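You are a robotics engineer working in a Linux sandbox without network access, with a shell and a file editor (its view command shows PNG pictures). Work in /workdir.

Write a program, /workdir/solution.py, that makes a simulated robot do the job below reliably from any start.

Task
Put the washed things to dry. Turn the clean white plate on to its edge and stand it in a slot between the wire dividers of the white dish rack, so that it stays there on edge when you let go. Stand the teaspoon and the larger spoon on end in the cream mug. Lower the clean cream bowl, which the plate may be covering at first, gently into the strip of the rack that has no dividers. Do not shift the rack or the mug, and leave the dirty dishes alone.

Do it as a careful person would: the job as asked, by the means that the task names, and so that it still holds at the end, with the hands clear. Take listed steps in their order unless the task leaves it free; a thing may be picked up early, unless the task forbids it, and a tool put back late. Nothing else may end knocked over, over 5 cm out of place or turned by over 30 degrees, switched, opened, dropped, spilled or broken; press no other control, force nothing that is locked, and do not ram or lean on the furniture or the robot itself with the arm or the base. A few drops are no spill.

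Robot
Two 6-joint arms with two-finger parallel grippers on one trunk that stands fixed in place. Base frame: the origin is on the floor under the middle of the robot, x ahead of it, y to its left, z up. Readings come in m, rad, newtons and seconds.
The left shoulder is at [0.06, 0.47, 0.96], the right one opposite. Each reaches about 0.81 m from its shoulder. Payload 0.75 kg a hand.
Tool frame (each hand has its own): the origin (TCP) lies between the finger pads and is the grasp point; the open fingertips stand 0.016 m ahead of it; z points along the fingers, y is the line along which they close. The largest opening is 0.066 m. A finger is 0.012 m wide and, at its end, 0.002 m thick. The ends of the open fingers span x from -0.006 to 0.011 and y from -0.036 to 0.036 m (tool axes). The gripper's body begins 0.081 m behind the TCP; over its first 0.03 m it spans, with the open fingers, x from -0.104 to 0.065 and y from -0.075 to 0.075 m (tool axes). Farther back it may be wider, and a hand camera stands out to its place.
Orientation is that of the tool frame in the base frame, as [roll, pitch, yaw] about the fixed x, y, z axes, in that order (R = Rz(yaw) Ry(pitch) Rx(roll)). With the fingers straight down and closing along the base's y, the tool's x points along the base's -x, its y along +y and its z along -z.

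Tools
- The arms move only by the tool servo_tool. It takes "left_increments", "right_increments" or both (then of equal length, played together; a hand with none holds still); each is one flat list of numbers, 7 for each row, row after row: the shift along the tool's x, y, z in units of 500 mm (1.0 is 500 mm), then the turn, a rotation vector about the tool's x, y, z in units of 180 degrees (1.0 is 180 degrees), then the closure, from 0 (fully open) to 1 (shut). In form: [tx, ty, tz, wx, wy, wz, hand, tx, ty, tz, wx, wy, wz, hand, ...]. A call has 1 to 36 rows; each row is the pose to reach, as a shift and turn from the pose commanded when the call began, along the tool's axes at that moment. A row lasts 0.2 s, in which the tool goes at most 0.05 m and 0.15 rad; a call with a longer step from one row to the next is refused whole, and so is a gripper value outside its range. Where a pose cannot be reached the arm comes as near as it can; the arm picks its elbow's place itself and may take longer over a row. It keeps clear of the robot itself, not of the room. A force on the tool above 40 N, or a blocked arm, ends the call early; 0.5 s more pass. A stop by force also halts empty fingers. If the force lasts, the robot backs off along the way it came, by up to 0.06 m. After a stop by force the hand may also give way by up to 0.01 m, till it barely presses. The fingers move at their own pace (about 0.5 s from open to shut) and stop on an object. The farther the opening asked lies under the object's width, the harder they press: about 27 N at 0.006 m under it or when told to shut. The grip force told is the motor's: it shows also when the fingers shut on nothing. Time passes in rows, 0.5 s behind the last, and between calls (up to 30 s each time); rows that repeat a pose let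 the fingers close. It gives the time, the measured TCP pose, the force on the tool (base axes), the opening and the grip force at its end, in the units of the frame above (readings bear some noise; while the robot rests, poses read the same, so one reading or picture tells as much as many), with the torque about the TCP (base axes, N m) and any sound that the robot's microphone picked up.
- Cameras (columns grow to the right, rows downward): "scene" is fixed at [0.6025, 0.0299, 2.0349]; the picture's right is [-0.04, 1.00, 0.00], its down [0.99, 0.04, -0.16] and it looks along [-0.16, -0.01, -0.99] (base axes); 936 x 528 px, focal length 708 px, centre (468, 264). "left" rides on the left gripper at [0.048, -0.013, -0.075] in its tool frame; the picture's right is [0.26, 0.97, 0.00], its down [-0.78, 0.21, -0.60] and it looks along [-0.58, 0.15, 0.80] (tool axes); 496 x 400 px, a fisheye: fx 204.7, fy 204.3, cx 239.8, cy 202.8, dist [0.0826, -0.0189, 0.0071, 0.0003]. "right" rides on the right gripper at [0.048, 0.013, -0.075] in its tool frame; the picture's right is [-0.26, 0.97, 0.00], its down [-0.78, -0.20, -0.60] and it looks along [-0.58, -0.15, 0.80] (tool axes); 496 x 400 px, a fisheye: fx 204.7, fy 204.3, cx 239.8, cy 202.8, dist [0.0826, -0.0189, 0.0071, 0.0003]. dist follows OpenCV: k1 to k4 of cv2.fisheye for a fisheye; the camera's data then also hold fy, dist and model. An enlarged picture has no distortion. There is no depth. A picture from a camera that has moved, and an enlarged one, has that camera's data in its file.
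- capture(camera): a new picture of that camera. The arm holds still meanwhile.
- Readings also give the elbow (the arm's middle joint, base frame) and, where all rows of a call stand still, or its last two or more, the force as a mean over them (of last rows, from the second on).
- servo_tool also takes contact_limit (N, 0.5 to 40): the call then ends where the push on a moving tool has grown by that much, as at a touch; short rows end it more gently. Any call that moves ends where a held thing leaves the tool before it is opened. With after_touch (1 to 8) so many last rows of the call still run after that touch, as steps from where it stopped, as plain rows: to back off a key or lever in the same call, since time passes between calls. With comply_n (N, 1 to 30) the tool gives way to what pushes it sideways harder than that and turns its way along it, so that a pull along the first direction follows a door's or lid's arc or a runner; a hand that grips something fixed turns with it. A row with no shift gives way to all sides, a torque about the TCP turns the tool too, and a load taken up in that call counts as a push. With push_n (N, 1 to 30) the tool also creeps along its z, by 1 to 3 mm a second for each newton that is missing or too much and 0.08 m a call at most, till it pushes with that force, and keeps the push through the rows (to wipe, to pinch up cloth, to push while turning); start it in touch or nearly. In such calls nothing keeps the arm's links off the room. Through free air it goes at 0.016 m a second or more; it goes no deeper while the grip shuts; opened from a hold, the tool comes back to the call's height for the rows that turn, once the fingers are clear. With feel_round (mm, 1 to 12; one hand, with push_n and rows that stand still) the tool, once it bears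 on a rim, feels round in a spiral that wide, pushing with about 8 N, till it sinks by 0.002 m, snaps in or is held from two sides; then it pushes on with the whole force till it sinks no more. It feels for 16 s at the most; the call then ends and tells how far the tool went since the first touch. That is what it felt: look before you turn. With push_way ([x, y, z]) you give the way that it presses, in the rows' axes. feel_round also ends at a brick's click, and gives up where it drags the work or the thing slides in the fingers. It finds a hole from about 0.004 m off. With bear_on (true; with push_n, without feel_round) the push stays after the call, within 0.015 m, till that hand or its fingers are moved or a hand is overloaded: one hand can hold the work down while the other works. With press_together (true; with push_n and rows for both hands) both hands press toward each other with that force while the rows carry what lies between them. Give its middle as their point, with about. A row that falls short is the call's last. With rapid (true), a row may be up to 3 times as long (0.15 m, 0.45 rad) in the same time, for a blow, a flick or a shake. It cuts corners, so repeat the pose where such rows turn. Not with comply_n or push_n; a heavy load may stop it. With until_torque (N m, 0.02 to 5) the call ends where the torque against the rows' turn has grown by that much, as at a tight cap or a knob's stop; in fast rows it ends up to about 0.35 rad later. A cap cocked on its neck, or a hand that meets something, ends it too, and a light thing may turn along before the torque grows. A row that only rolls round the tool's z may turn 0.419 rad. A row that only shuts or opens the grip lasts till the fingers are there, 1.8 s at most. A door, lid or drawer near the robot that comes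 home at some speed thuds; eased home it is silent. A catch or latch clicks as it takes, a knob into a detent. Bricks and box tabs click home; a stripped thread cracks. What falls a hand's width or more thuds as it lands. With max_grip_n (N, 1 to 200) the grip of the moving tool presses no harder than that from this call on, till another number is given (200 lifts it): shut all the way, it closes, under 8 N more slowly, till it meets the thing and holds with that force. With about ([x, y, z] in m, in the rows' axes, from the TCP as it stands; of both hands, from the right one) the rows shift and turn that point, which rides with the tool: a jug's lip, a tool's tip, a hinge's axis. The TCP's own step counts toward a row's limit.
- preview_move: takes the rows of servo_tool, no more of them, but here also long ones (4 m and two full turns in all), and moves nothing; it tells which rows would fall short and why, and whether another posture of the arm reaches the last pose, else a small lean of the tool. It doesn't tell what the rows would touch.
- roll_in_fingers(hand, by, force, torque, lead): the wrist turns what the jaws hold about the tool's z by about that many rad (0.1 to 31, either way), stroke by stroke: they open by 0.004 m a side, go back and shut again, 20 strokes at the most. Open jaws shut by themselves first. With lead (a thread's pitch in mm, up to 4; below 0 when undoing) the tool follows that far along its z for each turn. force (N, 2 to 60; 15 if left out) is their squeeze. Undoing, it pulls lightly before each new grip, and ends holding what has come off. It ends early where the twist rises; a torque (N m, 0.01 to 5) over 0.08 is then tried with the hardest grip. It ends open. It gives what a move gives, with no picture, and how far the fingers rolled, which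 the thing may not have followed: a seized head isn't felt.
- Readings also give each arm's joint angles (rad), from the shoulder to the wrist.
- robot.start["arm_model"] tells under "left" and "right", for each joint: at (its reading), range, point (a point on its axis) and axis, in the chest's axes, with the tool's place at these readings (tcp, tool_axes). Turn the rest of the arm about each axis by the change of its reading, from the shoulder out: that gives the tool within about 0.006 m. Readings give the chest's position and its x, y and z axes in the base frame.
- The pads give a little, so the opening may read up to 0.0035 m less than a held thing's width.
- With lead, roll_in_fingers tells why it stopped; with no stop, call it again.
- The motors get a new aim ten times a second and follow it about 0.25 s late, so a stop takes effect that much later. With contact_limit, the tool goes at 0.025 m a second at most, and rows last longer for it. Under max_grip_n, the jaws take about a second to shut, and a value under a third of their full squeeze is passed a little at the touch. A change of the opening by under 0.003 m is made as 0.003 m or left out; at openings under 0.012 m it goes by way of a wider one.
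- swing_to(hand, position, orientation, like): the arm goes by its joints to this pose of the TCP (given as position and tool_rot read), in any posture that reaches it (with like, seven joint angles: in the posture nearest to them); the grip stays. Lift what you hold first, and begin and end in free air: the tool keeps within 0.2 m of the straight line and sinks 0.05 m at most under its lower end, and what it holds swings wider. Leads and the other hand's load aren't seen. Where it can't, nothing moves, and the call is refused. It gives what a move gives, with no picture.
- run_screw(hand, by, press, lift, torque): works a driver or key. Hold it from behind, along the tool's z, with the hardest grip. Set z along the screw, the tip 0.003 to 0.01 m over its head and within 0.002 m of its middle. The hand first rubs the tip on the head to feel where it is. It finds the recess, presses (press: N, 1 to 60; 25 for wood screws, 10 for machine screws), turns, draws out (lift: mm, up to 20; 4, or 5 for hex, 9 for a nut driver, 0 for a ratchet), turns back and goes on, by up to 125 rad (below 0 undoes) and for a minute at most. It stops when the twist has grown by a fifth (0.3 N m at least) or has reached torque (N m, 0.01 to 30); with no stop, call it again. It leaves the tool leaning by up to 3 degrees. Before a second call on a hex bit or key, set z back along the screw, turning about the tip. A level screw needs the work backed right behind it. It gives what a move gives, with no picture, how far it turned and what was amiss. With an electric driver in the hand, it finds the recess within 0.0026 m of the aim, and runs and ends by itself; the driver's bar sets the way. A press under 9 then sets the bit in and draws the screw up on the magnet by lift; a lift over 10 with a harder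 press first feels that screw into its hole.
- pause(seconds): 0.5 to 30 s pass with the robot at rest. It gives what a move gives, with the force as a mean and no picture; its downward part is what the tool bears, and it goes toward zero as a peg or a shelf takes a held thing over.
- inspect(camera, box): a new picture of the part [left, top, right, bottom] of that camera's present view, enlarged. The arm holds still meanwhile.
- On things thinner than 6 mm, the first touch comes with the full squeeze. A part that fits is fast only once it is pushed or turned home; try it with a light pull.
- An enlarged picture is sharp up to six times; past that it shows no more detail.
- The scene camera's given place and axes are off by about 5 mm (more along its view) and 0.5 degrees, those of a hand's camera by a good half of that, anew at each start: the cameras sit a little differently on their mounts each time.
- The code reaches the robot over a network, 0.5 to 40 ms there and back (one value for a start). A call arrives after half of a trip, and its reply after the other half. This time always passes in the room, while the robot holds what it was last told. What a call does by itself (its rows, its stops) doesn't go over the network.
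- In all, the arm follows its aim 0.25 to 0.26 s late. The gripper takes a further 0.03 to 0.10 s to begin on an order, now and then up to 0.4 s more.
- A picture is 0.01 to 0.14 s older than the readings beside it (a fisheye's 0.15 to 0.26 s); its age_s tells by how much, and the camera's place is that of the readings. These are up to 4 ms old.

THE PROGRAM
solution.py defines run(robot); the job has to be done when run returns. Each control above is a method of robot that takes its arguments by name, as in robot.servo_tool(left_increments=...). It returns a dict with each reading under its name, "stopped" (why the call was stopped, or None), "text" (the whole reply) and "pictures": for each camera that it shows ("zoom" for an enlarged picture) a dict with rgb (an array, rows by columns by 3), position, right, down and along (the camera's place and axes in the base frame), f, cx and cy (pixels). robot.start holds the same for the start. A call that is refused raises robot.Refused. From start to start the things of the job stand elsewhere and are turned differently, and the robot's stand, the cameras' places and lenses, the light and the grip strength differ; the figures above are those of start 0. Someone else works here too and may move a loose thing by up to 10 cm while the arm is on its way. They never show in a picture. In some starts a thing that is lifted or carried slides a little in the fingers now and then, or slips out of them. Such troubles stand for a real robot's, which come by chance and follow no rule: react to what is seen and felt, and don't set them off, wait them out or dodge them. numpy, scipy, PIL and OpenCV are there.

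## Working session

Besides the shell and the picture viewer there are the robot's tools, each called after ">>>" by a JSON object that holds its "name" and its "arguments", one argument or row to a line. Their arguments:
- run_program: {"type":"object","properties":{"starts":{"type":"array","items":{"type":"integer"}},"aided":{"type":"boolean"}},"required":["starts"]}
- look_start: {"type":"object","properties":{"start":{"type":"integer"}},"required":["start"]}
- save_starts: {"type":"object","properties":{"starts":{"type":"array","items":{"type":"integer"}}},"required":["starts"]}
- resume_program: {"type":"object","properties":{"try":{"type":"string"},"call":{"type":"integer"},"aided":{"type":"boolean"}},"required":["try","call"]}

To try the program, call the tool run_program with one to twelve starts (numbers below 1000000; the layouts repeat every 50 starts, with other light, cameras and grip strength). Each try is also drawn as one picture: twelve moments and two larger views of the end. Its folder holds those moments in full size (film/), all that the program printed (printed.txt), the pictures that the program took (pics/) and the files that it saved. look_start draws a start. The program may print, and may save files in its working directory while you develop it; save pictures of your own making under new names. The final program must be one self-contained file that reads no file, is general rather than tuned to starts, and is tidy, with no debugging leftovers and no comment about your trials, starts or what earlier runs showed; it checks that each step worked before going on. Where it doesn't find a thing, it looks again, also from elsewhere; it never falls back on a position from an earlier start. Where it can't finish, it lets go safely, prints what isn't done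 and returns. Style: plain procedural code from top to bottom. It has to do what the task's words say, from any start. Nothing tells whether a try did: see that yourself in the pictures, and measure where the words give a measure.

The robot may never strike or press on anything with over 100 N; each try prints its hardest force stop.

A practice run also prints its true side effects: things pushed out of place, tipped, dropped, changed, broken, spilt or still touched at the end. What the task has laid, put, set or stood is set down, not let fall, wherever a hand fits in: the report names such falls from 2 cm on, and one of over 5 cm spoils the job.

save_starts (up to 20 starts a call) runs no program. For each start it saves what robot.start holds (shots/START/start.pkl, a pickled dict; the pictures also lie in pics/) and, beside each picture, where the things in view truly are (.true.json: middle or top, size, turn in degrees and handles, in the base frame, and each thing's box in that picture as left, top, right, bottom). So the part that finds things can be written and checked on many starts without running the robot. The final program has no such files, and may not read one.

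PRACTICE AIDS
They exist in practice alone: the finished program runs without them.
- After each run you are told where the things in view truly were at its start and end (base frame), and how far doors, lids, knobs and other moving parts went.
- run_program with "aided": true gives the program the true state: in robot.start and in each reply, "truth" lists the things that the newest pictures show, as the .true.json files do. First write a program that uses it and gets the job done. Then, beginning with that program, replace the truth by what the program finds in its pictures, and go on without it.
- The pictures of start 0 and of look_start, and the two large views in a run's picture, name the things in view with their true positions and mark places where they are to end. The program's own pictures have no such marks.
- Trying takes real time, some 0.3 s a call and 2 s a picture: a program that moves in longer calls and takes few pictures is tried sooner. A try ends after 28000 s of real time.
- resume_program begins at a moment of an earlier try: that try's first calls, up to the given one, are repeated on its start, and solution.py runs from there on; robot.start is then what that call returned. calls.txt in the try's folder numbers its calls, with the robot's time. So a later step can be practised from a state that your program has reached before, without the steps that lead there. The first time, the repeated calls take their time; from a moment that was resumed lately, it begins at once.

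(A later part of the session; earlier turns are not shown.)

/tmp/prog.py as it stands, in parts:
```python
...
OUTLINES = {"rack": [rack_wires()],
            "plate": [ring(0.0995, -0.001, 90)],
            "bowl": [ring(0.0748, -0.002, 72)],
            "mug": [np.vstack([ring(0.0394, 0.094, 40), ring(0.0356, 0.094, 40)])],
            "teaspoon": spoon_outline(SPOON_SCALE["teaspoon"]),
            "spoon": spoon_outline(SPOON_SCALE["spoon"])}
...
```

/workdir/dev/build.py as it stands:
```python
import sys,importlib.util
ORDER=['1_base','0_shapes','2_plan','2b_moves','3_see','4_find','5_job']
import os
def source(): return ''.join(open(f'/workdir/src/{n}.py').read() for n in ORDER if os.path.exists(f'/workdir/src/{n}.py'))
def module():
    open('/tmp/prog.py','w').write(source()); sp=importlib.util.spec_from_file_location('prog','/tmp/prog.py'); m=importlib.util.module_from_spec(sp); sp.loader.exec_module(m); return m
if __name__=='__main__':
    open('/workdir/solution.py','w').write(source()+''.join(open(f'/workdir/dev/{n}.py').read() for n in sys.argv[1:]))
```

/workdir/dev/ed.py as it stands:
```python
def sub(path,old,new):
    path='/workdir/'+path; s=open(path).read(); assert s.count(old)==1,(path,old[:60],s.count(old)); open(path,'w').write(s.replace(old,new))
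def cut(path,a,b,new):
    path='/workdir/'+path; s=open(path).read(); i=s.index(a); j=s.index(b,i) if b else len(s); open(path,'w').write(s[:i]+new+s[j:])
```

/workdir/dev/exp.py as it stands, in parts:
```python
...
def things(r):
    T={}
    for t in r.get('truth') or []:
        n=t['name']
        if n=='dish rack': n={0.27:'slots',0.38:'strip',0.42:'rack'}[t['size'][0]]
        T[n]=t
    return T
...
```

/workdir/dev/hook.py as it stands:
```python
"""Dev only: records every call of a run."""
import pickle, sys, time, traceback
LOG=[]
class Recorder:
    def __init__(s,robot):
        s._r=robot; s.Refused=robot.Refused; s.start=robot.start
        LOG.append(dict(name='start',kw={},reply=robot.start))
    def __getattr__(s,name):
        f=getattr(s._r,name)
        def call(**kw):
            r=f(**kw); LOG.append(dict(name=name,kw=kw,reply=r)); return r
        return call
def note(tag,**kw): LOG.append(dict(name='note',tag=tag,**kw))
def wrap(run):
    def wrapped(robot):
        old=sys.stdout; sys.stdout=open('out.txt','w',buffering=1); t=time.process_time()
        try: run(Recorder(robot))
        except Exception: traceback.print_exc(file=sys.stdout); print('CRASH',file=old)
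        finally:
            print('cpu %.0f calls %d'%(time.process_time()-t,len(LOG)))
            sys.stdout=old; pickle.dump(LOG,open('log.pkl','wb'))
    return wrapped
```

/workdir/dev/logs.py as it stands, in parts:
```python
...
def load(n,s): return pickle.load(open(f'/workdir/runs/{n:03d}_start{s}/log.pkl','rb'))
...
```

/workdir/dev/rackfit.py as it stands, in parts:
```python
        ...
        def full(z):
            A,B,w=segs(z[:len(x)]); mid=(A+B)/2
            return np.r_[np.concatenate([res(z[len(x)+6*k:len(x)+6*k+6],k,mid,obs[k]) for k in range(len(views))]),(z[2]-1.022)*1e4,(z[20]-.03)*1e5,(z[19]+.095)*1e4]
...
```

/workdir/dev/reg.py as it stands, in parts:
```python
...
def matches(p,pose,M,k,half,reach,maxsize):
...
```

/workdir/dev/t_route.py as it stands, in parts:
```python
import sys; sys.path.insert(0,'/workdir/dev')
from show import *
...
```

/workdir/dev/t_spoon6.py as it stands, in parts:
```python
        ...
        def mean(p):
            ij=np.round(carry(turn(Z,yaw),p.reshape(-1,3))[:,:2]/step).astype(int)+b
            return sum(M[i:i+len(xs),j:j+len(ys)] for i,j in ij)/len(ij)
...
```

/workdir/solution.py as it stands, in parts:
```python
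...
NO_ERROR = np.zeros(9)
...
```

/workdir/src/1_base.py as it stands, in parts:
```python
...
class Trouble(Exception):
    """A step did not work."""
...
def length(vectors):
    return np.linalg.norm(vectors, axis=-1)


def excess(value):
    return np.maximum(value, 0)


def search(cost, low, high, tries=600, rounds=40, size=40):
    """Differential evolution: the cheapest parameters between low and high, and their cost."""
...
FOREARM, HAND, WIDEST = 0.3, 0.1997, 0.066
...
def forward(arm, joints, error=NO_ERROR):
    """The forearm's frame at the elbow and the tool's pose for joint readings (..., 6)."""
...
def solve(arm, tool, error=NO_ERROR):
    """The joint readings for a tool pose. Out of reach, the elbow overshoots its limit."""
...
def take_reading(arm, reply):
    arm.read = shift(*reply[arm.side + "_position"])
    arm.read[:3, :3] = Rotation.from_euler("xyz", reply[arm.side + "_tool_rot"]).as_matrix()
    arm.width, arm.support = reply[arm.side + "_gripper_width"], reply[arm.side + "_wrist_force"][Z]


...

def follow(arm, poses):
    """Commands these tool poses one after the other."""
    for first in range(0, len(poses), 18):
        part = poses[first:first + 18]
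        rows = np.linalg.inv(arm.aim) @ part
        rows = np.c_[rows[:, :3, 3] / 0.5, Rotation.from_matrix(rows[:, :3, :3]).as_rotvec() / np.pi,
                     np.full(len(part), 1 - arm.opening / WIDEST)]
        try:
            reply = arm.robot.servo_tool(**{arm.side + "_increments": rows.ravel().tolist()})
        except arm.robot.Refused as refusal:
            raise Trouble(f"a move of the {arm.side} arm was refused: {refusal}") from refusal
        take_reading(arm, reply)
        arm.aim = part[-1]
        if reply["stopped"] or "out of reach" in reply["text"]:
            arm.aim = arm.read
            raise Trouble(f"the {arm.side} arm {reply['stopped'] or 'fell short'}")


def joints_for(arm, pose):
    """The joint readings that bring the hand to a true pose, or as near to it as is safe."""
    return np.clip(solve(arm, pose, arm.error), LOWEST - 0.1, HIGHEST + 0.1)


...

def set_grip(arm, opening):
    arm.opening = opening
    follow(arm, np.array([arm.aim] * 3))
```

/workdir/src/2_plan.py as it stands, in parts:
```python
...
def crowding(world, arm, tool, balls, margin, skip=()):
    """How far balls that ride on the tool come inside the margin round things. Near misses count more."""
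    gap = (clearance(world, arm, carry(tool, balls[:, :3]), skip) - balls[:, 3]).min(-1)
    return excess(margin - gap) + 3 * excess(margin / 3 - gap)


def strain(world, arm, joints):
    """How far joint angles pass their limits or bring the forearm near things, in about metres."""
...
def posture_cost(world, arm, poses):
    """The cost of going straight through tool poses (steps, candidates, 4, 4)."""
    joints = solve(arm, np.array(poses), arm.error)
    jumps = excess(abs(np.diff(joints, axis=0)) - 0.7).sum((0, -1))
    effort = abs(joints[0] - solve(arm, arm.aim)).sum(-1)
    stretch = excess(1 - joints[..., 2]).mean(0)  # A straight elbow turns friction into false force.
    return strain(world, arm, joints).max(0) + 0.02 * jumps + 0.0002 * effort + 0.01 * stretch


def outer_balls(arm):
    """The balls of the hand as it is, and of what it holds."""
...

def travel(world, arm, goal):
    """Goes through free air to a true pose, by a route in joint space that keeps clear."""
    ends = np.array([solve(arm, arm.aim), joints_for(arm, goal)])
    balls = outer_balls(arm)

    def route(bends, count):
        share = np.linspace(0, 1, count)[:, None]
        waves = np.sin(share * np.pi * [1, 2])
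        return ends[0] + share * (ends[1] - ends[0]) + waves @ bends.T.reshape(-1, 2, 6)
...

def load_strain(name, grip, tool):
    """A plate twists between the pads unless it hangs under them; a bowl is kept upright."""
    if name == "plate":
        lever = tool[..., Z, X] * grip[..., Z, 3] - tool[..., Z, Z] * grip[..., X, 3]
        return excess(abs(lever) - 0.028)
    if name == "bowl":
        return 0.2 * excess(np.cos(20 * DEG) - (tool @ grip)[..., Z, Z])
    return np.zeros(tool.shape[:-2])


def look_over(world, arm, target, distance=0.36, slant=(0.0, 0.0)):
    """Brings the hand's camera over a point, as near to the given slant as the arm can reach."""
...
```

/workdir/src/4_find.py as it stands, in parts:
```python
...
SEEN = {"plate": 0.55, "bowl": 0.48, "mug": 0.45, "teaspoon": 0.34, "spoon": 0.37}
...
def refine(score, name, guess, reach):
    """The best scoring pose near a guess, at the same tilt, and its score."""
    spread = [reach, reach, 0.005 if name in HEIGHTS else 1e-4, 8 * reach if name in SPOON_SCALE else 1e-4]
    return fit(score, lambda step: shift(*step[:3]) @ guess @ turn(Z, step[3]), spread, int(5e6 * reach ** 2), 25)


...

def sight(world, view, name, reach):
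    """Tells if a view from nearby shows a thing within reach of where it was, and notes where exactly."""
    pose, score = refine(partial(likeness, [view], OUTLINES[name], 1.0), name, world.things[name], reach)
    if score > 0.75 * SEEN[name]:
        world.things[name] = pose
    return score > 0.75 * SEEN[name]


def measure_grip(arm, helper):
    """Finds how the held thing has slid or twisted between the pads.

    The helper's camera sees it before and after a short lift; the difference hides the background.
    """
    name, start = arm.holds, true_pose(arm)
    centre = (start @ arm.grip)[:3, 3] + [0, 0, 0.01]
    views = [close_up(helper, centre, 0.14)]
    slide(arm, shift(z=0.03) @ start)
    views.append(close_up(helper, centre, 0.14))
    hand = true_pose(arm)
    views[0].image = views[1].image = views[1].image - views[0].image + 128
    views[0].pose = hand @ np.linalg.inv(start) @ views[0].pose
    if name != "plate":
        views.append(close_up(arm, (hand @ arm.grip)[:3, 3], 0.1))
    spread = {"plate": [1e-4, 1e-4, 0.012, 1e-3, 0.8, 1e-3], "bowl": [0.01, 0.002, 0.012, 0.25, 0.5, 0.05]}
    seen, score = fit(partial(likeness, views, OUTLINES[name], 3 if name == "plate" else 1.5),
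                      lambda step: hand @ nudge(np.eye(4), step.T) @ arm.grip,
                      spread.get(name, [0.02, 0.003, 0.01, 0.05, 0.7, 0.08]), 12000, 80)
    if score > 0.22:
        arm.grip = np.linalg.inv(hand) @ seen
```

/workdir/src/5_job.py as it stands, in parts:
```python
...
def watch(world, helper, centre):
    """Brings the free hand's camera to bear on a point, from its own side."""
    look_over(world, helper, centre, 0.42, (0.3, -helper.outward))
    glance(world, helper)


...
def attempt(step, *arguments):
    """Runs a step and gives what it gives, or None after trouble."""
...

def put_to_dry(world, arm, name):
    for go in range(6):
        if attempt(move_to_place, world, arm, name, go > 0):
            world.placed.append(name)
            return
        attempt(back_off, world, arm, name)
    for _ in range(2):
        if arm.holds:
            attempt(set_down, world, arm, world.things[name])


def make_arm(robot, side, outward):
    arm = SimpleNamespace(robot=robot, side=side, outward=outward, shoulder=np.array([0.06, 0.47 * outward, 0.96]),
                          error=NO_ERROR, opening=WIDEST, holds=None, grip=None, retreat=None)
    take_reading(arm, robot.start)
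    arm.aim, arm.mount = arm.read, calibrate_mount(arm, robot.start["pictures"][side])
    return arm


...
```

```bash
cd /workdir && python3 - <<'E'
import sys; sys.path.insert(0,'/workdir/dev')
from ed import *
cut('src/2_plan.py','def travel(','def load_strain(','''def plan_route(world, arm, goal):
    """Joint angles along a route to a true pose. It comes near to things only toward its ends."""
    ends = np.array([solve(arm, arm.aim), joints_for(arm, goal)])
    balls, marks = outer_balls(arm), np.linspace(0, 1, 36)

    def route(bends, shares):
        waves = np.sin(shares[:, None] * np.pi * [1, 2])
        return ends[0] + shares[:, None] * (ends[1] - ends[0]) + waves @ bends.T.reshape(-1, 2, 6)

    def hazards(bends, margin):
        joints = route(bends, marks)
        tool = forward(arm, joints, arm.error)[1]
        near = crowding(world, arm, tool, balls, margin)
        return near + strain(world, arm, joints) + load_strain(arm.holds, arm.grip, tool)

    def cost(bends):
        return (hazards(bends, 0.045) ** 2).mean(-1) ** 0.5 + 0.002 * length(bends.T)

    def is_clear(bends, margin, stretch):
        found = hazards(bends, margin)[0]
        return np.all(found < np.maximum(found[0] * (marks < stretch), found[-1] * (marks > 1 - stretch)) + 0.003)

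    best = np.zeros(12)
    for reach in (0.4, 0.8, 1.2):
        if is_clear(best, 0.03, 0.3):
            break
        limit = reach * np.r_[np.ones(6), np.full(6, 0.5)]
        best = min(best, search(cost, -limit, limit, 300, 50)[0], key=cost)
    if not is_clear(best, 0.008, 0.8):
        raise Trouble(f"the {arm.side} arm found no clear route")
    return route(best, np.linspace(0, 1, 400))[0]


def travel(world, arm, goal):
    """Goes through free air to a true pose, more slowly with a load."""
    joints = plan_route(world, arm, goal)
    poses = forward(arm, joints)[1]
    rows = np.maximum(length(np.diff(poses[:, :3, 3], axis=0)) / 0.04,
                      abs(np.diff(joints, axis=0)).sum(-1) / 0.14).cumsum() / (0.7 if arm.holds else 1)
    marks = np.linspace(0, rows[-1], int(rows[-1]) + 2)[1:]
    follow(arm, poses[np.r_[np.searchsorted(rows, marks[:-1]) + 1, -1, -1]])


''')
sub('src/2_plan.py','''    stretch = excess(1 - joints[..., 2]).mean(0)  # A straight elbow turns friction into false force.
    return strain(world, arm, joints).max(0) + 0.02 * jumps + 0.0002 * effort + 0.01 * stretch
''','''    stretch = excess(1 - joints[..., 2]).max(0)  # A straight elbow turns friction into false force.
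    return strain(world, arm, joints).max(0) + 0.02 * jumps + 0.0002 * effort + 0.08 * stretch ** 2
''')
cut('src/4_find.py','def sight(','def measure_grip(','''def sight(world, view, name, reach):
    """Tells if a view from nearby shows a thing within reach of where it was, and notes where exactly."""
    pose, score = refine(partial(likeness, [view], OUTLINES[name], 1.0), name, world.things[name], reach)
    if score < (0.5 + 14 * reach) * SEEN[name]:  # A wider search finds better chance matches.
        return False
    world.things[name] = pose
    return True


''')
sub('src/5_job.py','look_over(world, helper, centre, 0.42,','look_over(world, helper, centre, 0.5,')
sub('src/1_base.py','''    arm.width, arm.support =''','''    arm.joints = np.array(reply[arm.side + "_joint angles"])
    arm.width, arm.support =''')
sub('src/1_base.py','''def set_grip(''','''def untangle(arm):
    """If the arm has got into another posture than the planned kind, swings it back."""
    usual = np.insert(solve(arm, arm.read) * np.where([1, 0, 0, 1, 0, 1], -arm.outward, 1), 2, 0)
    if abs(usual - arm.joints).max() > 1:
        orientation = Rotation.from_matrix(arm.read[:3, :3]).as_euler("xyz")
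        command(arm, arm.robot.swing_to, hand=arm.side, position=arm.read[:3, 3].tolist(),
                orientation=orientation.tolist(), like=usual.tolist())
        arm.aim = arm.read


def set_grip(''')
cut('src/1_base.py','def follow(','def joints_for(','''def command(arm, tool, **arguments):
    try:
        reply = tool(**arguments)
    except arm.robot.Refused as refusal:
        raise Trouble(f"a move of the {arm.side} arm was refused: {refusal}") from refusal
    take_reading(arm, reply)
    if reply["stopped"] or "out of reach" in reply["text"]:
        arm.aim = arm.read
        raise Trouble(f"the {arm.side} arm {reply['stopped'] or 'fell short'}")


def follow(arm, poses):
    """Commands these tool poses one after the other."""
    for first in range(0, len(poses), 18):
        part = poses[first:first + 18]
        rows = np.linalg.inv(arm.aim) @ part
        rows = np.c_[rows[:, :3, 3] / 0.5, Rotation.from_matrix(rows[:, :3, :3]).as_rotvec() / np.pi,
                     np.full(len(part), 1 - arm.opening / WIDEST)]
        command(arm, arm.robot.servo_tool, **{arm.side + "_increments": rows.ravel().tolist()})
        arm.aim = part[-1]


''')
cut('src/5_job.py','def put_to_dry(','def make_arm(','''def put_to_dry(world, arm, name):
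    """Has several goes at a thing. If none works, the thing is put back."""
    for go in range(8):
        if arm.holds not in (None, name):
            return
        if attempt(move_to_place, world, arm, name, go > 0):
            world.placed.append(name)
            return
        attempt(back_off, world, arm, name)
        for either in world.arms:
            attempt(untangle, either)
    for _ in range(2):
        if arm.holds:
            attempt(set_down, world, arm, world.things[name])
            attempt(back_off, world, arm, name)


''')
E
python3 dev/build.py diag; python3 dev/t_route.py 20 61 65 2; grep -n "swing_to\|def __getattr__" -A3 dev/hook.py | head -20; sed -n 95,101p runs/020_start61/calls.txt | cut -c1-100
```

```text
0.0075 [ 0.94 -3.74  0.18  0.   -0.17]
rows 103 zmax 1.30 strain 0.005
2.9s
0.0075 [ 1.03 -3.74  0.18  0.   -0.5 ]
rows 111 zmax 1.33 strain 0.006
4.5s
8:    def __getattr__(s,name):
9-        f=getattr(s._r,name)
10-        def call(**kw):
11-            r=f(**kw); LOG.append(dict(name=name,kw=kw,reply=r)); return r
95 181.3 s servo_tool
96 182.4 s servo_tool
97 183.4 s servo_tool
98 186.9 s servo_tool
99 187.9 s servo_tool
100 191.5 s servo_tool
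101 192.5 s servo_tool
```

```bash
cd /workdir && python3 dev/build.py && cat >> solution.py <<'E'


def run(robot):
    arm = SimpleNamespace(robot=robot, side="left", outward=1, shoulder=np.array([0.06, 0.47, 0.96]), error=NO_ERROR, opening=0)
    take_reading(arm, robot.start); arm.aim = arm.read
    print(arm.joints.round(2), solve(arm, arm.read).round(2))
    attempt(untangle, arm)
    print(arm.joints.round(2), arm.width)
E
```

```text
(no output)
```

>>> {"name": "resume_program", "arguments": {
  "try": "runs/020_start61",
  "call": 70
}}

```text
start 61: the program ran to its end; ended at 143 s after 1 calls; force stops 0; side effects: side plate is still touched; picture: runs/021_start61/film.png
truly, at the start (base frame, m): side plate middle [0.46, 0.33, 0.972], turned -90.0 degrees; dish rack top [0.376, 0.097, 0.913], turned 0.0 degrees; teaspoon middle [0.309, -0.33, 0.907], turned -14.0 degrees; spoon middle [0.309, -0.395, 0.909], turned -180.0 degrees; dish rack top [0.416, -0.034, 0.915], turned 0.0 degrees; spray bottle trigger middle [0.364, 0.611, 1.125], turned to -0.0 degrees (shut 0.0, open 20.0); spray bottle middle [0.4, 0.605, 1.035], turned -10.0 degrees; mug middle [0.508, -0.36, 0.947], turned -81.0 degrees; kitchen scale tare button middle [0.299, 0.715, 0.919], slid to -0.0 (shut 0.0, open 0.002); kitchen scale middle [0.385, 0.77, 0.909], turned -90.0 degrees; front ring knob middle [0.613, -0.409, 0.913], turned to 0.0 degrees (shut 0.0, open 270.0); kettle switch middle [0.596, 0.668, 0.938], turned to 0.0 degrees (shut 0.0, open 14.0); dish cloth middle [0.39, -0.797, 0.904], its own corners [[0.253, -0.68, 0.903], [0.267, -0.931, 0.904], [0.526, -0.917, 0.905], [0.509, -0.661, 0.903]], 100% lying open; back ring knob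 middle [0.613, -0.289, 0.913], turned to 0.0 degrees (shut 0.0, open 270.0)
truly, at the end (base frame, m): side plate middle [0.534, 0.63, 1.344], turned 109.0 degrees; dish rack top [0.376, 0.097, 0.913], turned 0.0 degrees; teaspoon middle [0.309, -0.33, 0.907], turned -14.0 degrees; spoon middle [0.309, -0.395, 0.909], turned -180.0 degrees; cereal bowl middle [0.46, 0.33, 0.934], turned -90.0 degrees; dish rack top [0.416, -0.034, 0.915], turned 0.0 degrees; spray bottle trigger middle [0.364, 0.611, 1.125], turned to -0.0 degrees (shut 0.0, open 20.0); mug middle [0.508, -0.36, 0.947], turned -81.0 degrees; kettle lid middle [0.705, 0.683, 1.115], turned to -0.0 degrees (shut 0.0, open 82.0); front ring knob middle [0.613, -0.409, 0.913], turned to 0.0 degrees (shut 0.0, open 270.0); back ring knob middle [0.613, -0.289, 0.913], turned to 0.0 degrees (shut 0.0, open 270.0); spray bottle middle [0.4, 0.605, 1.035], turned -10.0 degrees
truly, parts that move: spray bottle trigger turns from 0 (shut) to 20 (open) degrees: -0 at the start, -0 to -0 on the way, -0 at the end; kitchen scale tare button slides from 0 (shut) to 2 (open) mm: -0 at the start, -0 to -0 on the way, -0 at the end; front ring knob turns from 0 (shut) to 270 (open) degrees: 0 at the start, 0 to 0 on the way, 0 at the end; kettle switch turns from 0 (shut) to 14 (open) degrees: 0 at the start, 0 to 0 on the way, 0 at the end; back ring knob turns from 0 (shut) to 270 (open) degrees: 0 at the start, 0 to 0 on the way, 0 at the end; kettle lid turns from 0 (shut) to 82 (open) degrees: -0 at the start, -0 to -0 on the way, -0 at the end; top drawer slides from 0 (shut) to 475 (open) mm: 0 at the start, 0 to 0 on the way, 0 at the end
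[ 3.06 -1.02  0.    0.85  2.74  1.75  1.7 ] [ 0.08 -0.02  0.85  0.43  1.15 -1.97]
Trouble: a move of the left arm was refused: it found no way there; nothing moved
[ 3.06 -1.02  0.    0.85  2.74  1.75  1.7 ] 0.004
```

```bash
cd /workdir && python3 - <<'E'
import sys; sys.path.insert(0,'/workdir/dev')
from ed import *
cut('src/1_base.py','def untangle(','def set_grip(','')
sub('src/1_base.py','''    arm.joints = np.array(reply[arm.side + "_joint angles"])
''','')
sub('src/5_job.py','''        for either in world.arms:
            attempt(untangle, either)
''','')
cut('src/1_base.py','def command(','def joints_for(','''def follow(arm, poses):
    """Commands these tool poses one after the other."""
    for first in range(0, len(poses), 18):
        part = poses[first:first + 18]
        rows = np.linalg.inv(arm.aim) @ part
        rows = np.c_[rows[:, :3, 3] / 0.5, Rotation.from_matrix(rows[:, :3, :3]).as_rotvec() / np.pi,
                     np.full(len(part), 1 - arm.opening / WIDEST)]
        try:
            reply = arm.robot.servo_tool(**{arm.side + "_increments": rows.ravel().tolist()})
        except arm.robot.Refused as refusal:
            raise Trouble(f"a move of the {arm.side} arm was refused: {refusal}") from refusal
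        take_reading(arm, reply)
        arm.aim = part[-1]
        if reply["stopped"] or "out of reach" in reply["text"]:
            arm.aim = arm.read
            raise Trouble(f"the {arm.side} arm {reply['stopped'] or 'fell short'}")


''')
E
python3 dev/build.py diag
```

```text
(no output)
```

>>> {"name": "run_program", "arguments": {
  "starts": [111,25,3,5,6,7,8,10],
  "aided": true
}}

```text
start 111: the program ran to its end; ended at 1061 s after 658 calls; force stops 0; side effects: none; picture: runs/022_start111/film.png
truly, at the start (base frame, m): side plate middle [0.46, 0.33, 0.972], turned -90.0 degrees; dish rack top [0.376, 0.097, 0.913], turned 0.0 degrees; teaspoon middle [0.309, -0.33, 0.907], turned -14.0 degrees; spoon middle [0.309, -0.395, 0.909], turned -180.0 degrees; dish rack top [0.416, -0.034, 0.915], turned 0.0 degrees; spray bottle trigger middle [0.364, 0.611, 1.125], turned to -0.0 degrees (shut 0.0, open 20.0); spray bottle middle [0.4, 0.605, 1.035], turned -10.0 degrees; mug middle [0.508, -0.36, 0.947], turned -81.0 degrees; kitchen scale tare button middle [0.299, 0.715, 0.919], slid to -0.0 (shut 0.0, open 0.002); kitchen scale middle [0.385, 0.77, 0.909], turned -90.0 degrees; front ring knob middle [0.613, -0.409, 0.913], turned to 0.0 degrees (shut 0.0, open 270.0); kettle switch middle [0.596, 0.668, 0.938], turned to 0.0 degrees (shut 0.0, open 14.0); dish cloth middle [0.39, -0.797, 0.904], its own corners [[0.253, -0.68, 0.903], [0.267, -0.931, 0.904], [0.526, -0.917, 0.905], [0.509, -0.661, 0.903]], 100% lying open; back ring knob middle [0.613, -0.289, 0.913], turned to 0.0 degrees (shut 0.0, open 270.0)
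truly, at the end (base frame, m): side plate middle [0.264, 0.087, 1.002], turned 92.0 degrees; dish rack top [0.376, 0.097, 0.913], turned 0.0 degrees; teaspoon middle [0.513, -0.32, 0.972], turned -101.0 degrees; spoon middle [0.506, -0.315, 0.983], turned -94.0 degrees; cereal bowl middle [0.489, 0.328, 0.934], turned -48.0 degrees; dish rack top [0.417, -0.034, 0.915], turned 0.0 degrees; mug middle [0.508, -0.36, 0.947], turned -81.0 degrees; front ring knob middle [0.613, -0.409, 0.913], turned to 0.0 degrees (shut 0.0, open 270.0); back ring knob middle [0.613, -0.289, 0.913], turned to 0.0 degrees (shut 0.0, open 270.0)
truly, parts that move: spray bottle trigger turns from 0 (shut) to 20 (open) degrees: -0 at the start, -0 to -0 on the way, -0 at the end; kitchen scale tare button slides from 0 (shut) to 2 (open) mm: -0 at the start, -0 to -0 on the way, -0 at the end; front ring knob turns from 0 (shut) to 270 (open) degrees: 0 at the start, 0 to 0 on the way, 0 at the end; kettle switch turns from 0 (shut) to 14 (open) degrees: 0 at the start, 0 to 0 on the way, 0 at the end; back ring knob turns from 0 (shut) to 270 (open) degrees: 0 at the start, 0 to 0 on the way, 0 at the end; dishwasher program dial turns from 0 (shut) to 240 (open) degrees: 0 at the start, 0 to 0 on the way, 0 at the end; kettle lid turns from 0 (shut) to 82 (open) degrees: -0 at the start, -0 to -0 on the way, -0 at the end; top drawer slides from 0 (shut) to 475 (open) mm: 0 at the start, 0 to 0 on the way, 0 at the end

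start 25: the program ran to its end; ended at 667 s after 536 calls; force stops 0; side effects: none; picture: runs/022_start25/film.png
truly, at the start (base frame, m): side plate middle [0.46, 0.38, 0.972], turned -90.0 degrees; dish rack top [0.346, -0.027, 0.919], turned 84.0 degrees; teaspoon middle [0.37, -0.32, 0.907], turned -180.0 degrees; drying mug top [0.48, -0.3, 0.907], turned -90.0 degrees; spoon middle [0.309, -0.345, 0.909], turned -180.0 degrees; cereal bowl middle [0.46, 0.38, 0.934], turned -90.0 degrees; dish rack top [0.481, -0.001, 0.93], turned 84.0 degrees; spray bottle trigger middle [0.364, 0.661, 1.125], turned to -0.0 degrees (shut 0.0, open 20.0); spray bottle middle [0.4, 0.655, 1.035], turned -10.0 degrees; mug middle [0.48, -0.318, 0.947], turned -90.0 degrees; kitchen scale tare button middle [0.299, 0.765, 0.919], slid to -0.0 (shut 0.0, open 0.002); dish cloth middle [0.39, -0.747, 0.904], its own corners [[0.253, -0.63, 0.903], [0.267, -0.881, 0.904], [0.526, -0.867, 0.905], [0.509, -0.611, 0.903]], 100% lying open; front ring knob middle [0.613, -0.359, 0.913], turned to 0.0 degrees (shut 0.0, open 270.0); kitchen scale middle [0.385, 0.82, 0.909], turned -90.0 degrees; kettle switch middle [0.596, 0.718, 0.938], turned to 0.0 degrees (shut 0.0, open 14.0)
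truly, at the end (base frame, m): side plate middle [0.351, -0.024, 1.022], turned -6.0 degrees; dish rack top [0.348, -0.026, 0.924], turned 84.0 degrees; teaspoon middle [0.486, -0.278, 0.971], turned -103.0 degrees; drying mug top [0.48, -0.3, 0.907], turned -90.0 degrees; spoon middle [0.474, -0.272, 0.984], turned -90.0 degrees; cereal bowl middle [0.488, 0.121, 0.958], turned -110.0 degrees; dish rack top [0.483, 0.0, 0.924], turned 84.0 degrees; spray bottle trigger middle [0.364, 0.661, 1.125], turned to -0.0 degrees (shut 0.0, open 20.0); spray bottle middle [0.4, 0.655, 1.035], turned -10.0 degrees; mug middle [0.48, -0.318, 0.947], turned -90.0 degrees; front ring knob middle [0.613, -0.359, 0.913], turned to 0.0 degrees (shut 0.0, open 270.0); back ring knob middle [0.613, -0.239, 0.913], turned to 0.0 degrees (shut 0.0, open 270.0)
truly, parts that move: spray bottle trigger turns from 0 (shut) to 20 (open) degrees: -0 at the start, -0 to -0 on the way, -0 at the end; kitchen scale tare button slides from 0 (shut) to 2 (open) mm: -0 at the start, -0 to -0 on the way, -0 at the end; front ring knob turns from 0 (shut) to 270 (open) degrees: 0 at the start, 0 to 0 on the way, 0 at the end; kettle switch turns from 0 (shut) to 14 (open) degrees: 0 at the start, 0 to 0 on the way, 0 at the end; dishwasher program dial turns from 0 (shut) to 240 (open) degrees: 0 at the start, 0 to 0 on the way, 0 at the end; back ring knob turns from 0 (shut) to 270 (open) degrees: 0 at the start, 0 to 0 on the way, 0 at the end; top drawer slides from 0 (shut) to 475 (open) mm: 0 at the start, 0 to 0 on the way, 0 at the end; second drawer slides from 0 (shut) to 475 (open) mm: 0 at the start, 0 to 0 on the way, 0 at the end

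start 3: the program ran to its end; ended at 607 s after 514 calls; force stops 0; side effects: none; picture: runs/022_start3/film.png
truly, at the start (base frame, m): side plate middle [0.46, 0.33, 0.972], turned -90.0 degrees; dish rack top [0.448, -0.01, 0.924], turned -90.0 degrees; teaspoon middle [0.325, -0.309, 0.907], turned -15.0 degrees; spoon middle [0.309, -0.395, 0.909], turned -180.0 degrees; dish rack top [0.317, -0.05, 0.924], turned -90.0 degrees; spray bottle trigger middle [0.364, 0.611, 1.125], turned to -0.0 degrees (shut 0.0, open 20.0); spray bottle middle [0.4, 0.605, 1.035], turned -10.0 degrees; mug middle [0.507, -0.391, 0.947], turned 88.0 degrees; kitchen scale tare button middle [0.299, 0.715, 0.919], slid to -0.0 (shut 0.0, open 0.002); dishwasher program dial middle [0.263, -0.463, 0.782], turned to 0.0 degrees (shut 0.0, open 240.0); kitchen scale middle [0.385, 0.77, 0.909], turned -90.0 degrees; front ring knob middle [0.613, -0.409, 0.913], turned to 0.0 degrees (shut 0.0, open 270.0); kettle switch middle [0.596, 0.668, 0.938], turned to 0.0 degrees (shut 0.0, open 14.0); dish cloth middle [0.39, -0.797, 0.904], its own corners [[0.253, -0.68, 0.903], [0.267, -0.931, 0.904], [0.526, -0.917, 0.905], [0.509, -0.661, 0.903]], 100% lying open; back ring knob middle [0.613, -0.289, 0.913], turned to 0.0 degrees (shut 0.0, open 270.0)
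truly, at the end (base frame, m): side plate middle [0.445, 0.097, 1.021], turned -6.0 degrees; dish rack top [0.448, -0.01, 0.924], turned -90.0 degrees; teaspoon middle [0.524, -0.404, 0.967], turned -111.0 degrees; spoon middle [0.528, -0.425, 0.983], turned 139.0 degrees; cereal bowl middle [0.323, -0.073, 0.958], turned -130.0 degrees; dish rack top [0.317, -0.05, 0.924], turned -90.0 degrees; spray bottle middle [0.4, 0.605, 1.035], turned -10.0 degrees; mug middle [0.507, -0.391, 0.947], turned 88.0 degrees; front ring knob middle [0.613, -0.409, 0.913], turned to 0.0 degrees (shut 0.0, open 270.0); dishwasher program dial middle [0.263, -0.463, 0.782], turned to 0.0 degrees (shut 0.0, open 240.0)
truly, parts that move: spray bottle trigger turns from 0 (shut) to 20 (open) degrees: -0 at the start, -0 to -0 on the way, -0 at the end; kitchen scale tare button slides from 0 (shut) to 2 (open) mm: -0 at the start, -0 to -0 on the way, -0 at the end; dishwasher program dial turns from 0 (shut) to 240 (open) degrees: 0 at the start, 0 to 0 on the way, 0 at the end; front ring knob turns from 0 (shut) to 270 (open) degrees: 0 at the start, 0 to 0 on the way, 0 at the end; kettle switch turns from 0 (shut) to 14 (open) degrees: 0 at the start, 0 to 0 on the way, 0 at the end; back ring knob turns from 0 (shut) to 270 (open) degrees: 0 at the start, 0 to 0 on the way, 0 at the end; top drawer slides from 0 (shut) to 475 (open) mm: 0 at the start, 0 to 0 on the way, 0 at the end; second drawer slides from 0 (shut) to 475 (open) mm: 0 at the start, 0 to 0 on the way, 0 at the end

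start 5: the program ran to its end; ended at 958 s after 729 calls; force stops 1, the hardest at 60 N; side effects: none; picture: runs/022_start5/film.png
truly, at the start (base frame, m): side plate middle [0.46, 0.43, 0.972], turned -90.0 degrees; dish rack top [0.448, 0.09, 0.924], turned -90.0 degrees; teaspoon middle [0.395, -0.385, 0.907], turned 169.0 degrees; spoon middle [0.309, -0.295, 0.909], turned -180.0 degrees; cereal bowl middle [0.46, 0.43, 0.934], turned -90.0 degrees; dish rack top [0.317, 0.05, 0.924], turned -90.0 degrees; dish cloth middle [0.39, -0.697, 0.904], its own corners [[0.253, -0.58, 0.903], [0.267, -0.831, 0.904], [0.526, -0.817, 0.905], [0.509, -0.561, 0.903]], 100% lying open; mug middle [0.48, -0.268, 0.947], turned -90.0 degrees; dish rack middle [0.4, 0.05, 0.963], turned -90.0 degrees; dishwasher program dial middle [0.263, -0.363, 0.782], turned to 0.0 degrees (shut 0.0, open 240.0); dishwasher power button middle [0.272, -0.305, 0.776], slid to -0.0 (shut 0.0, open 0.002)
truly, at the end (base frame, m): side plate middle [0.435, 0.227, 1.018], turned 19.0 degrees; dish rack top [0.448, 0.087, 0.924], turned -90.0 degrees; teaspoon middle [0.475, -0.238, 0.966], turned -103.0 degrees; drying mug top [0.48, -0.25, 0.907], turned -90.0 degrees; spoon middle [0.499, -0.23, 0.986], turned -109.0 degrees; cereal bowl middle [0.322, -0.071, 0.958], turned 164.0 degrees; dish rack top [0.317, 0.047, 0.924], turned -90.0 degrees; spray bottle trigger middle [0.364, 0.711, 1.125], turned to -0.0 degrees (shut 0.0, open 20.0); spray bottle middle [0.4, 0.705, 1.035], turned -10.0 degrees; mug middle [0.48, -0.268, 0.947], turned -90.0 degrees; front ring knob middle [0.613, -0.309, 0.913], turned to 0.0 degrees (shut 0.0, open 270.0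); dishwasher program dial middle [0.263, -0.363, 0.782], turned to 0.0 degrees (shut 0.0, open 240.0)
truly, parts that move: dishwasher program dial turns from 0 (shut) to 240 (open) degrees: 0 at the start, 0 to 0 on the way, 0 at the end; dishwasher power button slides from 0 (shut) to 2 (open) mm: -0 at the start, -0 to -0 on the way, -0 at the end; front ring knob turns from 0 (shut) to 270 (open) degrees: 0 at the start, 0 to 0 on the way, 0 at the end; spray bottle trigger turns from 0 (shut) to 20 (open) degrees: -0 at the start, -0 to -0 on the way, -0 at the end; back ring knob turns from 0 (shut) to 270 (open) degrees: 0 at the start, 0 to 0 on the way, 0 at the end; kitchen scale tare button slides from 0 (shut) to 2 (open) mm: -0 at the start, -0 to -0 on the way, -0 at the end; top drawer slides from 0 (shut) to 475 (open) mm: 0 at the start, 0 to 0 on the way, 0 at the end; second drawer slides from 0 (shut) to 475 (open) mm: 0 at the start, 0 to 0 on the way, 0 at the end

start 6: the program ran to its end; ended at 637 s after 462 calls; force stops 0; side effects: none; picture: runs/022_start6/film.png
truly, at the start (base frame, m): side plate middle [0.51, 0.38, 0.972], turned -90.0 degrees; dish rack top [0.395, -0.035, 0.924], turned 91.0 degrees; teaspoon middle [0.375, -0.436, 0.907], turned 174.0 degrees; spoon middle [0.359, -0.345, 0.909], turned -180.0 degrees; dish rack top [0.525, 0.007, 0.924], turned 91.0 degrees; spray bottle trigger middle [0.414, 0.661, 1.125], turned to -0.0 degrees (shut 0.0, open 20.0); spray bottle middle [0.45, 0.655, 1.035], turned -10.0 degrees; mug middle [0.526, -0.393, 0.947], turned -80.0 degrees; dishwasher program dial middle [0.313, -0.413, 0.782], turned to 0.0 degrees (shut 0.0, open 240.0); kitchen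 scale tare button middle [0.349, 0.765, 0.919], slid to -0.0 (shut 0.0, open 0.002); dish cloth middle [0.44, -0.747, 0.904], its own corners [[0.303, -0.63, 0.903], [0.317, -0.881, 0.904], [0.576, -0.867, 0.905], [0.559, -0.611, 0.903]], 100% lying open; kitchen scale middle [0.435, 0.82, 0.909], turned -90.0 degrees
truly, at the end (base frame, m): side plate middle [0.389, -0.031, 1.023], turned 0.0 degrees; dish rack top [0.396, -0.034, 0.924], turned 90.0 degrees; teaspoon middle [0.368, -0.436, 0.907], turned 168.0 degrees; drying mug top [0.523, -0.375, 0.907], turned -80.0 degrees; spoon middle [0.379, -0.351, 0.909], turned -179.0 degrees; cereal bowl middle [0.521, 0.131, 0.958], turned -89.0 degrees; dish rack top [0.527, 0.007, 0.924], turned 90.0 degrees; spray bottle middle [0.45, 0.655, 1.035], turned -10.0 degrees; mug middle [0.526, -0.393, 0.947], turned -80.0 degrees; front ring knob middle [0.663, -0.359, 0.913], turned to 0.0 degrees (shut 0.0, open 270.0)
truly, parts that move: spray bottle trigger turns from 0 (shut) to 20 (open) degrees: -0 at the start, -0 to -0 on the way, -0 at the end; dishwasher program dial turns from 0 (shut) to 240 (open) degrees: 0 at the start, 0 to 0 on the way, 0 at the end; kitchen scale tare button slides from 0 (shut) to 2 (open) mm: -0 at the start, -0 to -0 on the way, -0 at the end; back ring knob turns from 0 (shut) to 270 (open) degrees: 0 at the start, 0 to 0 on the way, 0 at the end; front ring knob turns from 0 (shut) to 270 (open) degrees: 0 at the start, 0 to 0 on the way, 0 at the end; kettle switch turns from 0 (shut) to 14 (open) degrees: 0 at the start, 0 to 0 on the way, 0 at the end; top drawer slides from 0 (shut) to 475 (open) mm: 0 at the start, 0 to 0 on the way, 0 at the end; second drawer slides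 from 0 (shut) to 475 (open) mm: 0 at the start, 0 to 0 on the way, 0 at the end

start 7: the program ran to its end; ended at 550 s after 438 calls; force stops 0; side effects: none; picture: runs/022_start7/film.png
truly, at the start (base frame, m): side plate middle [0.46, 0.43, 0.972], turned -90.0 degrees; dish rack top [0.448, 0.09, 0.924], turned -90.0 degrees; teaspoon middle [0.37, -0.27, 0.907], turned -180.0 degrees; drying mug top [0.468, -0.39, 0.907], turned 170.0 degrees; spoon middle [0.309, -0.295, 0.909], turned -180.0 degrees; dish rack top [0.317, 0.05, 0.924], turned -90.0 degrees; mug middle [0.45, -0.387, 0.947], turned 170.0 degrees; dish rack middle [0.4, 0.05, 0.963], turned -90.0 degrees; dish cloth middle [0.39, -0.697, 0.904], its own corners [[0.253, -0.58, 0.903], [0.267, -0.831, 0.904], [0.526, -0.817, 0.905], [0.509, -0.561, 0.903]], 100% lying open
truly, at the end (base frame, m): side plate middle [0.45, 0.167, 1.02], turned -8.0 degrees; dish rack top [0.448, 0.09, 0.924], turned -90.0 degrees; teaspoon middle [0.46, -0.376, 0.967], turned -99.0 degrees; drying mug top [0.47, -0.387, 0.907], turned 176.0 degrees; spoon middle [0.491, -0.408, 0.986], turned 125.0 degrees; cereal bowl middle [0.324, -0.07, 0.958], turned -148.0 degrees; dish rack top [0.317, 0.05, 0.924], turned -90.0 degrees; spray bottle trigger middle [0.364, 0.711, 1.125], turned to -0.0 degrees (shut 0.0, open 20.0); mug middle [0.452, -0.386, 0.947], turned 176.0 degrees; spray bottle middle [0.4, 0.705, 1.035], turned -10.0 degrees; front ring knob middle [0.613, -0.309, 0.913], turned to 0.0 degrees (shut 0.0, open 270.0)
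truly, parts that move: dishwasher program dial turns from 0 (shut) to 240 (open) degrees: 0 at the start, 0 to 0 on the way, 0 at the end; front ring knob turns from 0 (shut) to 270 (open) degrees: 0 at the start, 0 to 0 on the way, 0 at the end; spray bottle trigger turns from 0 (shut) to 20 (open) degrees: -0 at the start, -0 to -0 on the way, -0 at the end; back ring knob turns from 0 (shut) to 270 (open) degrees: 0 at the start, 0 to 0 on the way, 0 at the end; kitchen scale tare button slides from 0 (shut) to 2 (open) mm: -0 at the start, -0 to -0 on the way, -0 at the end; top drawer slides from 0 (shut) to 475 (open) mm: 0 at the start, 0 to 0 on the way, 0 at the end; second drawer slides from 0 (shut) to 475 (open) mm: 0 at the start, 0 to 0 on the way, 0 at the end; kettle switch turns from 0 (shut) to 14 (open) degrees: 0 at the start, 0 to 0 on the way, 0 at the end

start 8: the program ran to its end; ended at 595 s after 460 calls; force stops 0; side effects: none; picture: runs/022_start8/film.png
truly, at the start (base frame, m): side plate middle [0.51, 0.38, 0.972], turned -90.0 degrees; dish rack top [0.498, 0.04, 0.924], turned -90.0 degrees; teaspoon middle [0.42, -0.32, 0.907], turned -180.0 degrees; spoon middle [0.359, -0.345, 0.909], turned -180.0 degrees; cereal bowl middle [0.51, 0.38, 0.934], turned -90.0 degrees; dish rack top [0.367, 0.0, 0.924], turned -90.0 degrees; spray bottle trigger middle [0.414, 0.661, 1.125], turned to -0.0 degrees (shut 0.0, open 20.0); spray bottle middle [0.45, 0.655, 1.035], turned -10.0 degrees; mug middle [0.554, -0.316, 0.947], turned -77.0 degrees; dishwasher program dial middle [0.313, -0.413, 0.782], turned to 0.0 degrees (shut 0.0, open 240.0); kitchen scale tare button middle [0.349, 0.765, 0.919],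 slid to -0.0 (shut 0.0, open 0.002); dish cloth middle [0.44, -0.747, 0.904], its own corners [[0.303, -0.63, 0.903], [0.317, -0.881, 0.904], [0.576, -0.867, 0.905], [0.559, -0.611, 0.903]], 100% lying open; kitchen scale middle [0.435, 0.82, 0.909], turned -90.0 degrees
truly, at the end (base frame, m): side plate middle [0.494, 0.147, 1.021], turned -6.0 degrees; dish rack top [0.498, 0.04, 0.924], turned -90.0 degrees; teaspoon middle [0.572, -0.292, 0.972], turned -141.0 degrees; drying mug top [0.55, -0.299, 0.907], turned -77.0 degrees; spoon middle [0.577, -0.301, 0.982], turned 176.0 degrees; cereal bowl middle [0.373, -0.023, 0.958], turned -139.0 degrees; dish rack top [0.367, 0.0, 0.924], turned -90.0 degrees; spray bottle trigger middle [0.414, 0.661, 1.125], turned to -0.0 degrees (shut 0.0, open 20.0); spray bottle middle [0.45, 0.655, 1.035], turned -10.0 degrees; mug middle [0.554, -0.316, 0.947], turned -77.0 degrees; cooker hood low fan button middle [0.654, -0.428, 1.562], slid to -0.0 (shut 0.0, open 0.002); cooker hood light button middle [0.654, -0.378, 1.562], slid to -0.0 (shut 0.0, open 0.002); cooker hood high fan button middle [0.654, -0.463, 1.562], slid to -0.0 (shut 0.0, open 0.002); front ring knob middle [0.663, -0.359, 0.913], turned to 0.0 degrees (shut 0.0, open 270.0)
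truly, parts that move: spray bottle trigger turns from 0 (shut) to 20 (open) degrees: -0 at the start, -0 to -0 on the way, -0 at the end; dishwasher program dial turns from 0 (shut) to 240 (open) degrees: 0 at the start, 0 to 0 on the way, 0 at the end; kitchen scale tare button slides from 0 (shut) to 2 (open) mm: -0 at the start, -0 to -0 on the way, -0 at the end; back ring knob turns from 0 (shut) to 270 (open) degrees: 0 at the start, 0 to 0 on the way, 0 at the end; front ring knob turns from 0 (shut) to 270 (open) degrees: 0 at the start, 0 to 0 on the way, 0 at the end; cooker hood low fan button slides from 0 (shut) to 2 (open) mm: -0 at the start, -0 to -0 on the way, -0 at the end; cooker hood high fan button slides from 0 (shut) to 2 (open) mm: -0 at the start, -0 to -0 on the way, -0 at the end; cooker hood light button slides from 0 (shut) to 2 (open) mm: -0 at the start, -0 to -0 on the way, -0 at the end

start 10: the program ran to its end; ended at 540 s after 448 calls; force stops 0; side effects: none; picture: runs/022_start10/film.png
truly, at the start (base frame, m): side plate middle [0.51, 0.38, 0.972], turned -90.0 degrees; dish rack top [0.498, 0.04, 0.924], turned -90.0 degrees; teaspoon middle [0.361, -0.405, 0.907], turned -179.0 degrees; drying mug top [0.552, -0.355, 0.907], turned 131.0 degrees; spoon middle [0.359, -0.345, 0.909], turned -180.0 degrees; cereal bowl middle [0.51, 0.38, 0.934], turned -90.0 degrees; dish rack top [0.367, 0.0, 0.924], turned -90.0 degrees; mug middle [0.54, -0.342, 0.947], turned 131.0 degrees; dish rack middle [0.45, 0.0, 0.963], turned -90.0 degrees; dishwasher program dial middle [0.313, -0.413, 0.782], turned to 0.0 degrees (shut 0.0, open 240.0); dish cloth middle [0.44, -0.747, 0.904], its own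 corners [[0.303, -0.63, 0.903], [0.317, -0.881, 0.904], [0.576, -0.867, 0.905], [0.559, -0.611, 0.903]], 100% lying open
truly, at the end (base frame, m): side plate middle [0.5, 0.146, 1.02], turned -8.0 degrees; dish rack top [0.498, 0.039, 0.924], turned -90.0 degrees; teaspoon middle [0.562, -0.336, 0.971], turned -109.0 degrees; spoon middle [0.577, -0.34, 0.984], turned -131.0 degrees; cereal bowl middle [0.372, -0.025, 0.958], turned -152.0 degrees; dish rack top [0.367, -0.001, 0.924], turned -90.0 degrees; spray bottle trigger middle [0.414, 0.661, 1.125], turned to -0.0 degrees (shut 0.0, open 20.0); spray bottle middle [0.45, 0.655, 1.035], turned -10.0 degrees; mug middle [0.54, -0.342, 0.947], turned 131.0 degrees; front ring knob middle [0.663, -0.359, 0.913], turned to 0.0 degrees (shut 0.0, open 270.0); cooker hood low fan button middle [0.654, -0.428, 1.562], slid to -0.0 (shut 0.0, open 0.002); cooker hood light button middle [0.654, -0.378, 1.562], slid to -0.0 (shut 0.0, open 0.002); cooker hood high fan button middle [0.654, -0.463, 1.562], slid to -0.0 (shut 0.0, open 0.002); dishwasher program dial middle [0.313, -0.413, 0.782], turned to 0.0 degrees (shut 0.0, open 240.0)
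truly, parts that move: dishwasher program dial turns from 0 (shut) to 240 (open) degrees: 0 at the start, 0 to 0 on the way, 0 at the end; spray bottle trigger turns from 0 (shut) to 20 (open) degrees: -0 at the start, -0 to -0 on the way, -0 at the end; back ring knob turns from 0 (shut) to 270 (open) degrees: 0 at the start, 0 to 0 on the way, 0 at the end; front ring knob turns from 0 (shut) to 270 (open) degrees: 0 at the start, 0 to 0 on the way, 0 at the end; cooker hood low fan button slides from 0 (shut) to 2 (open) mm: -0 at the start, -0 to -0 on the way, -0 at the end; cooker hood light button slides from 0 (shut) to 2 (open) mm: -0 at the start, -0 to -0 on the way, -0 at the end; cooker hood high fan button slides from 0 (shut) to 2 (open) mm: -0 at the start, -0 to -0 on the way, -0 at the end; kitchen scale tare button slides from 0 (shut) to 2 (open) mm: -0 at the start, -0 to -0 on the way, -0 at the end
```

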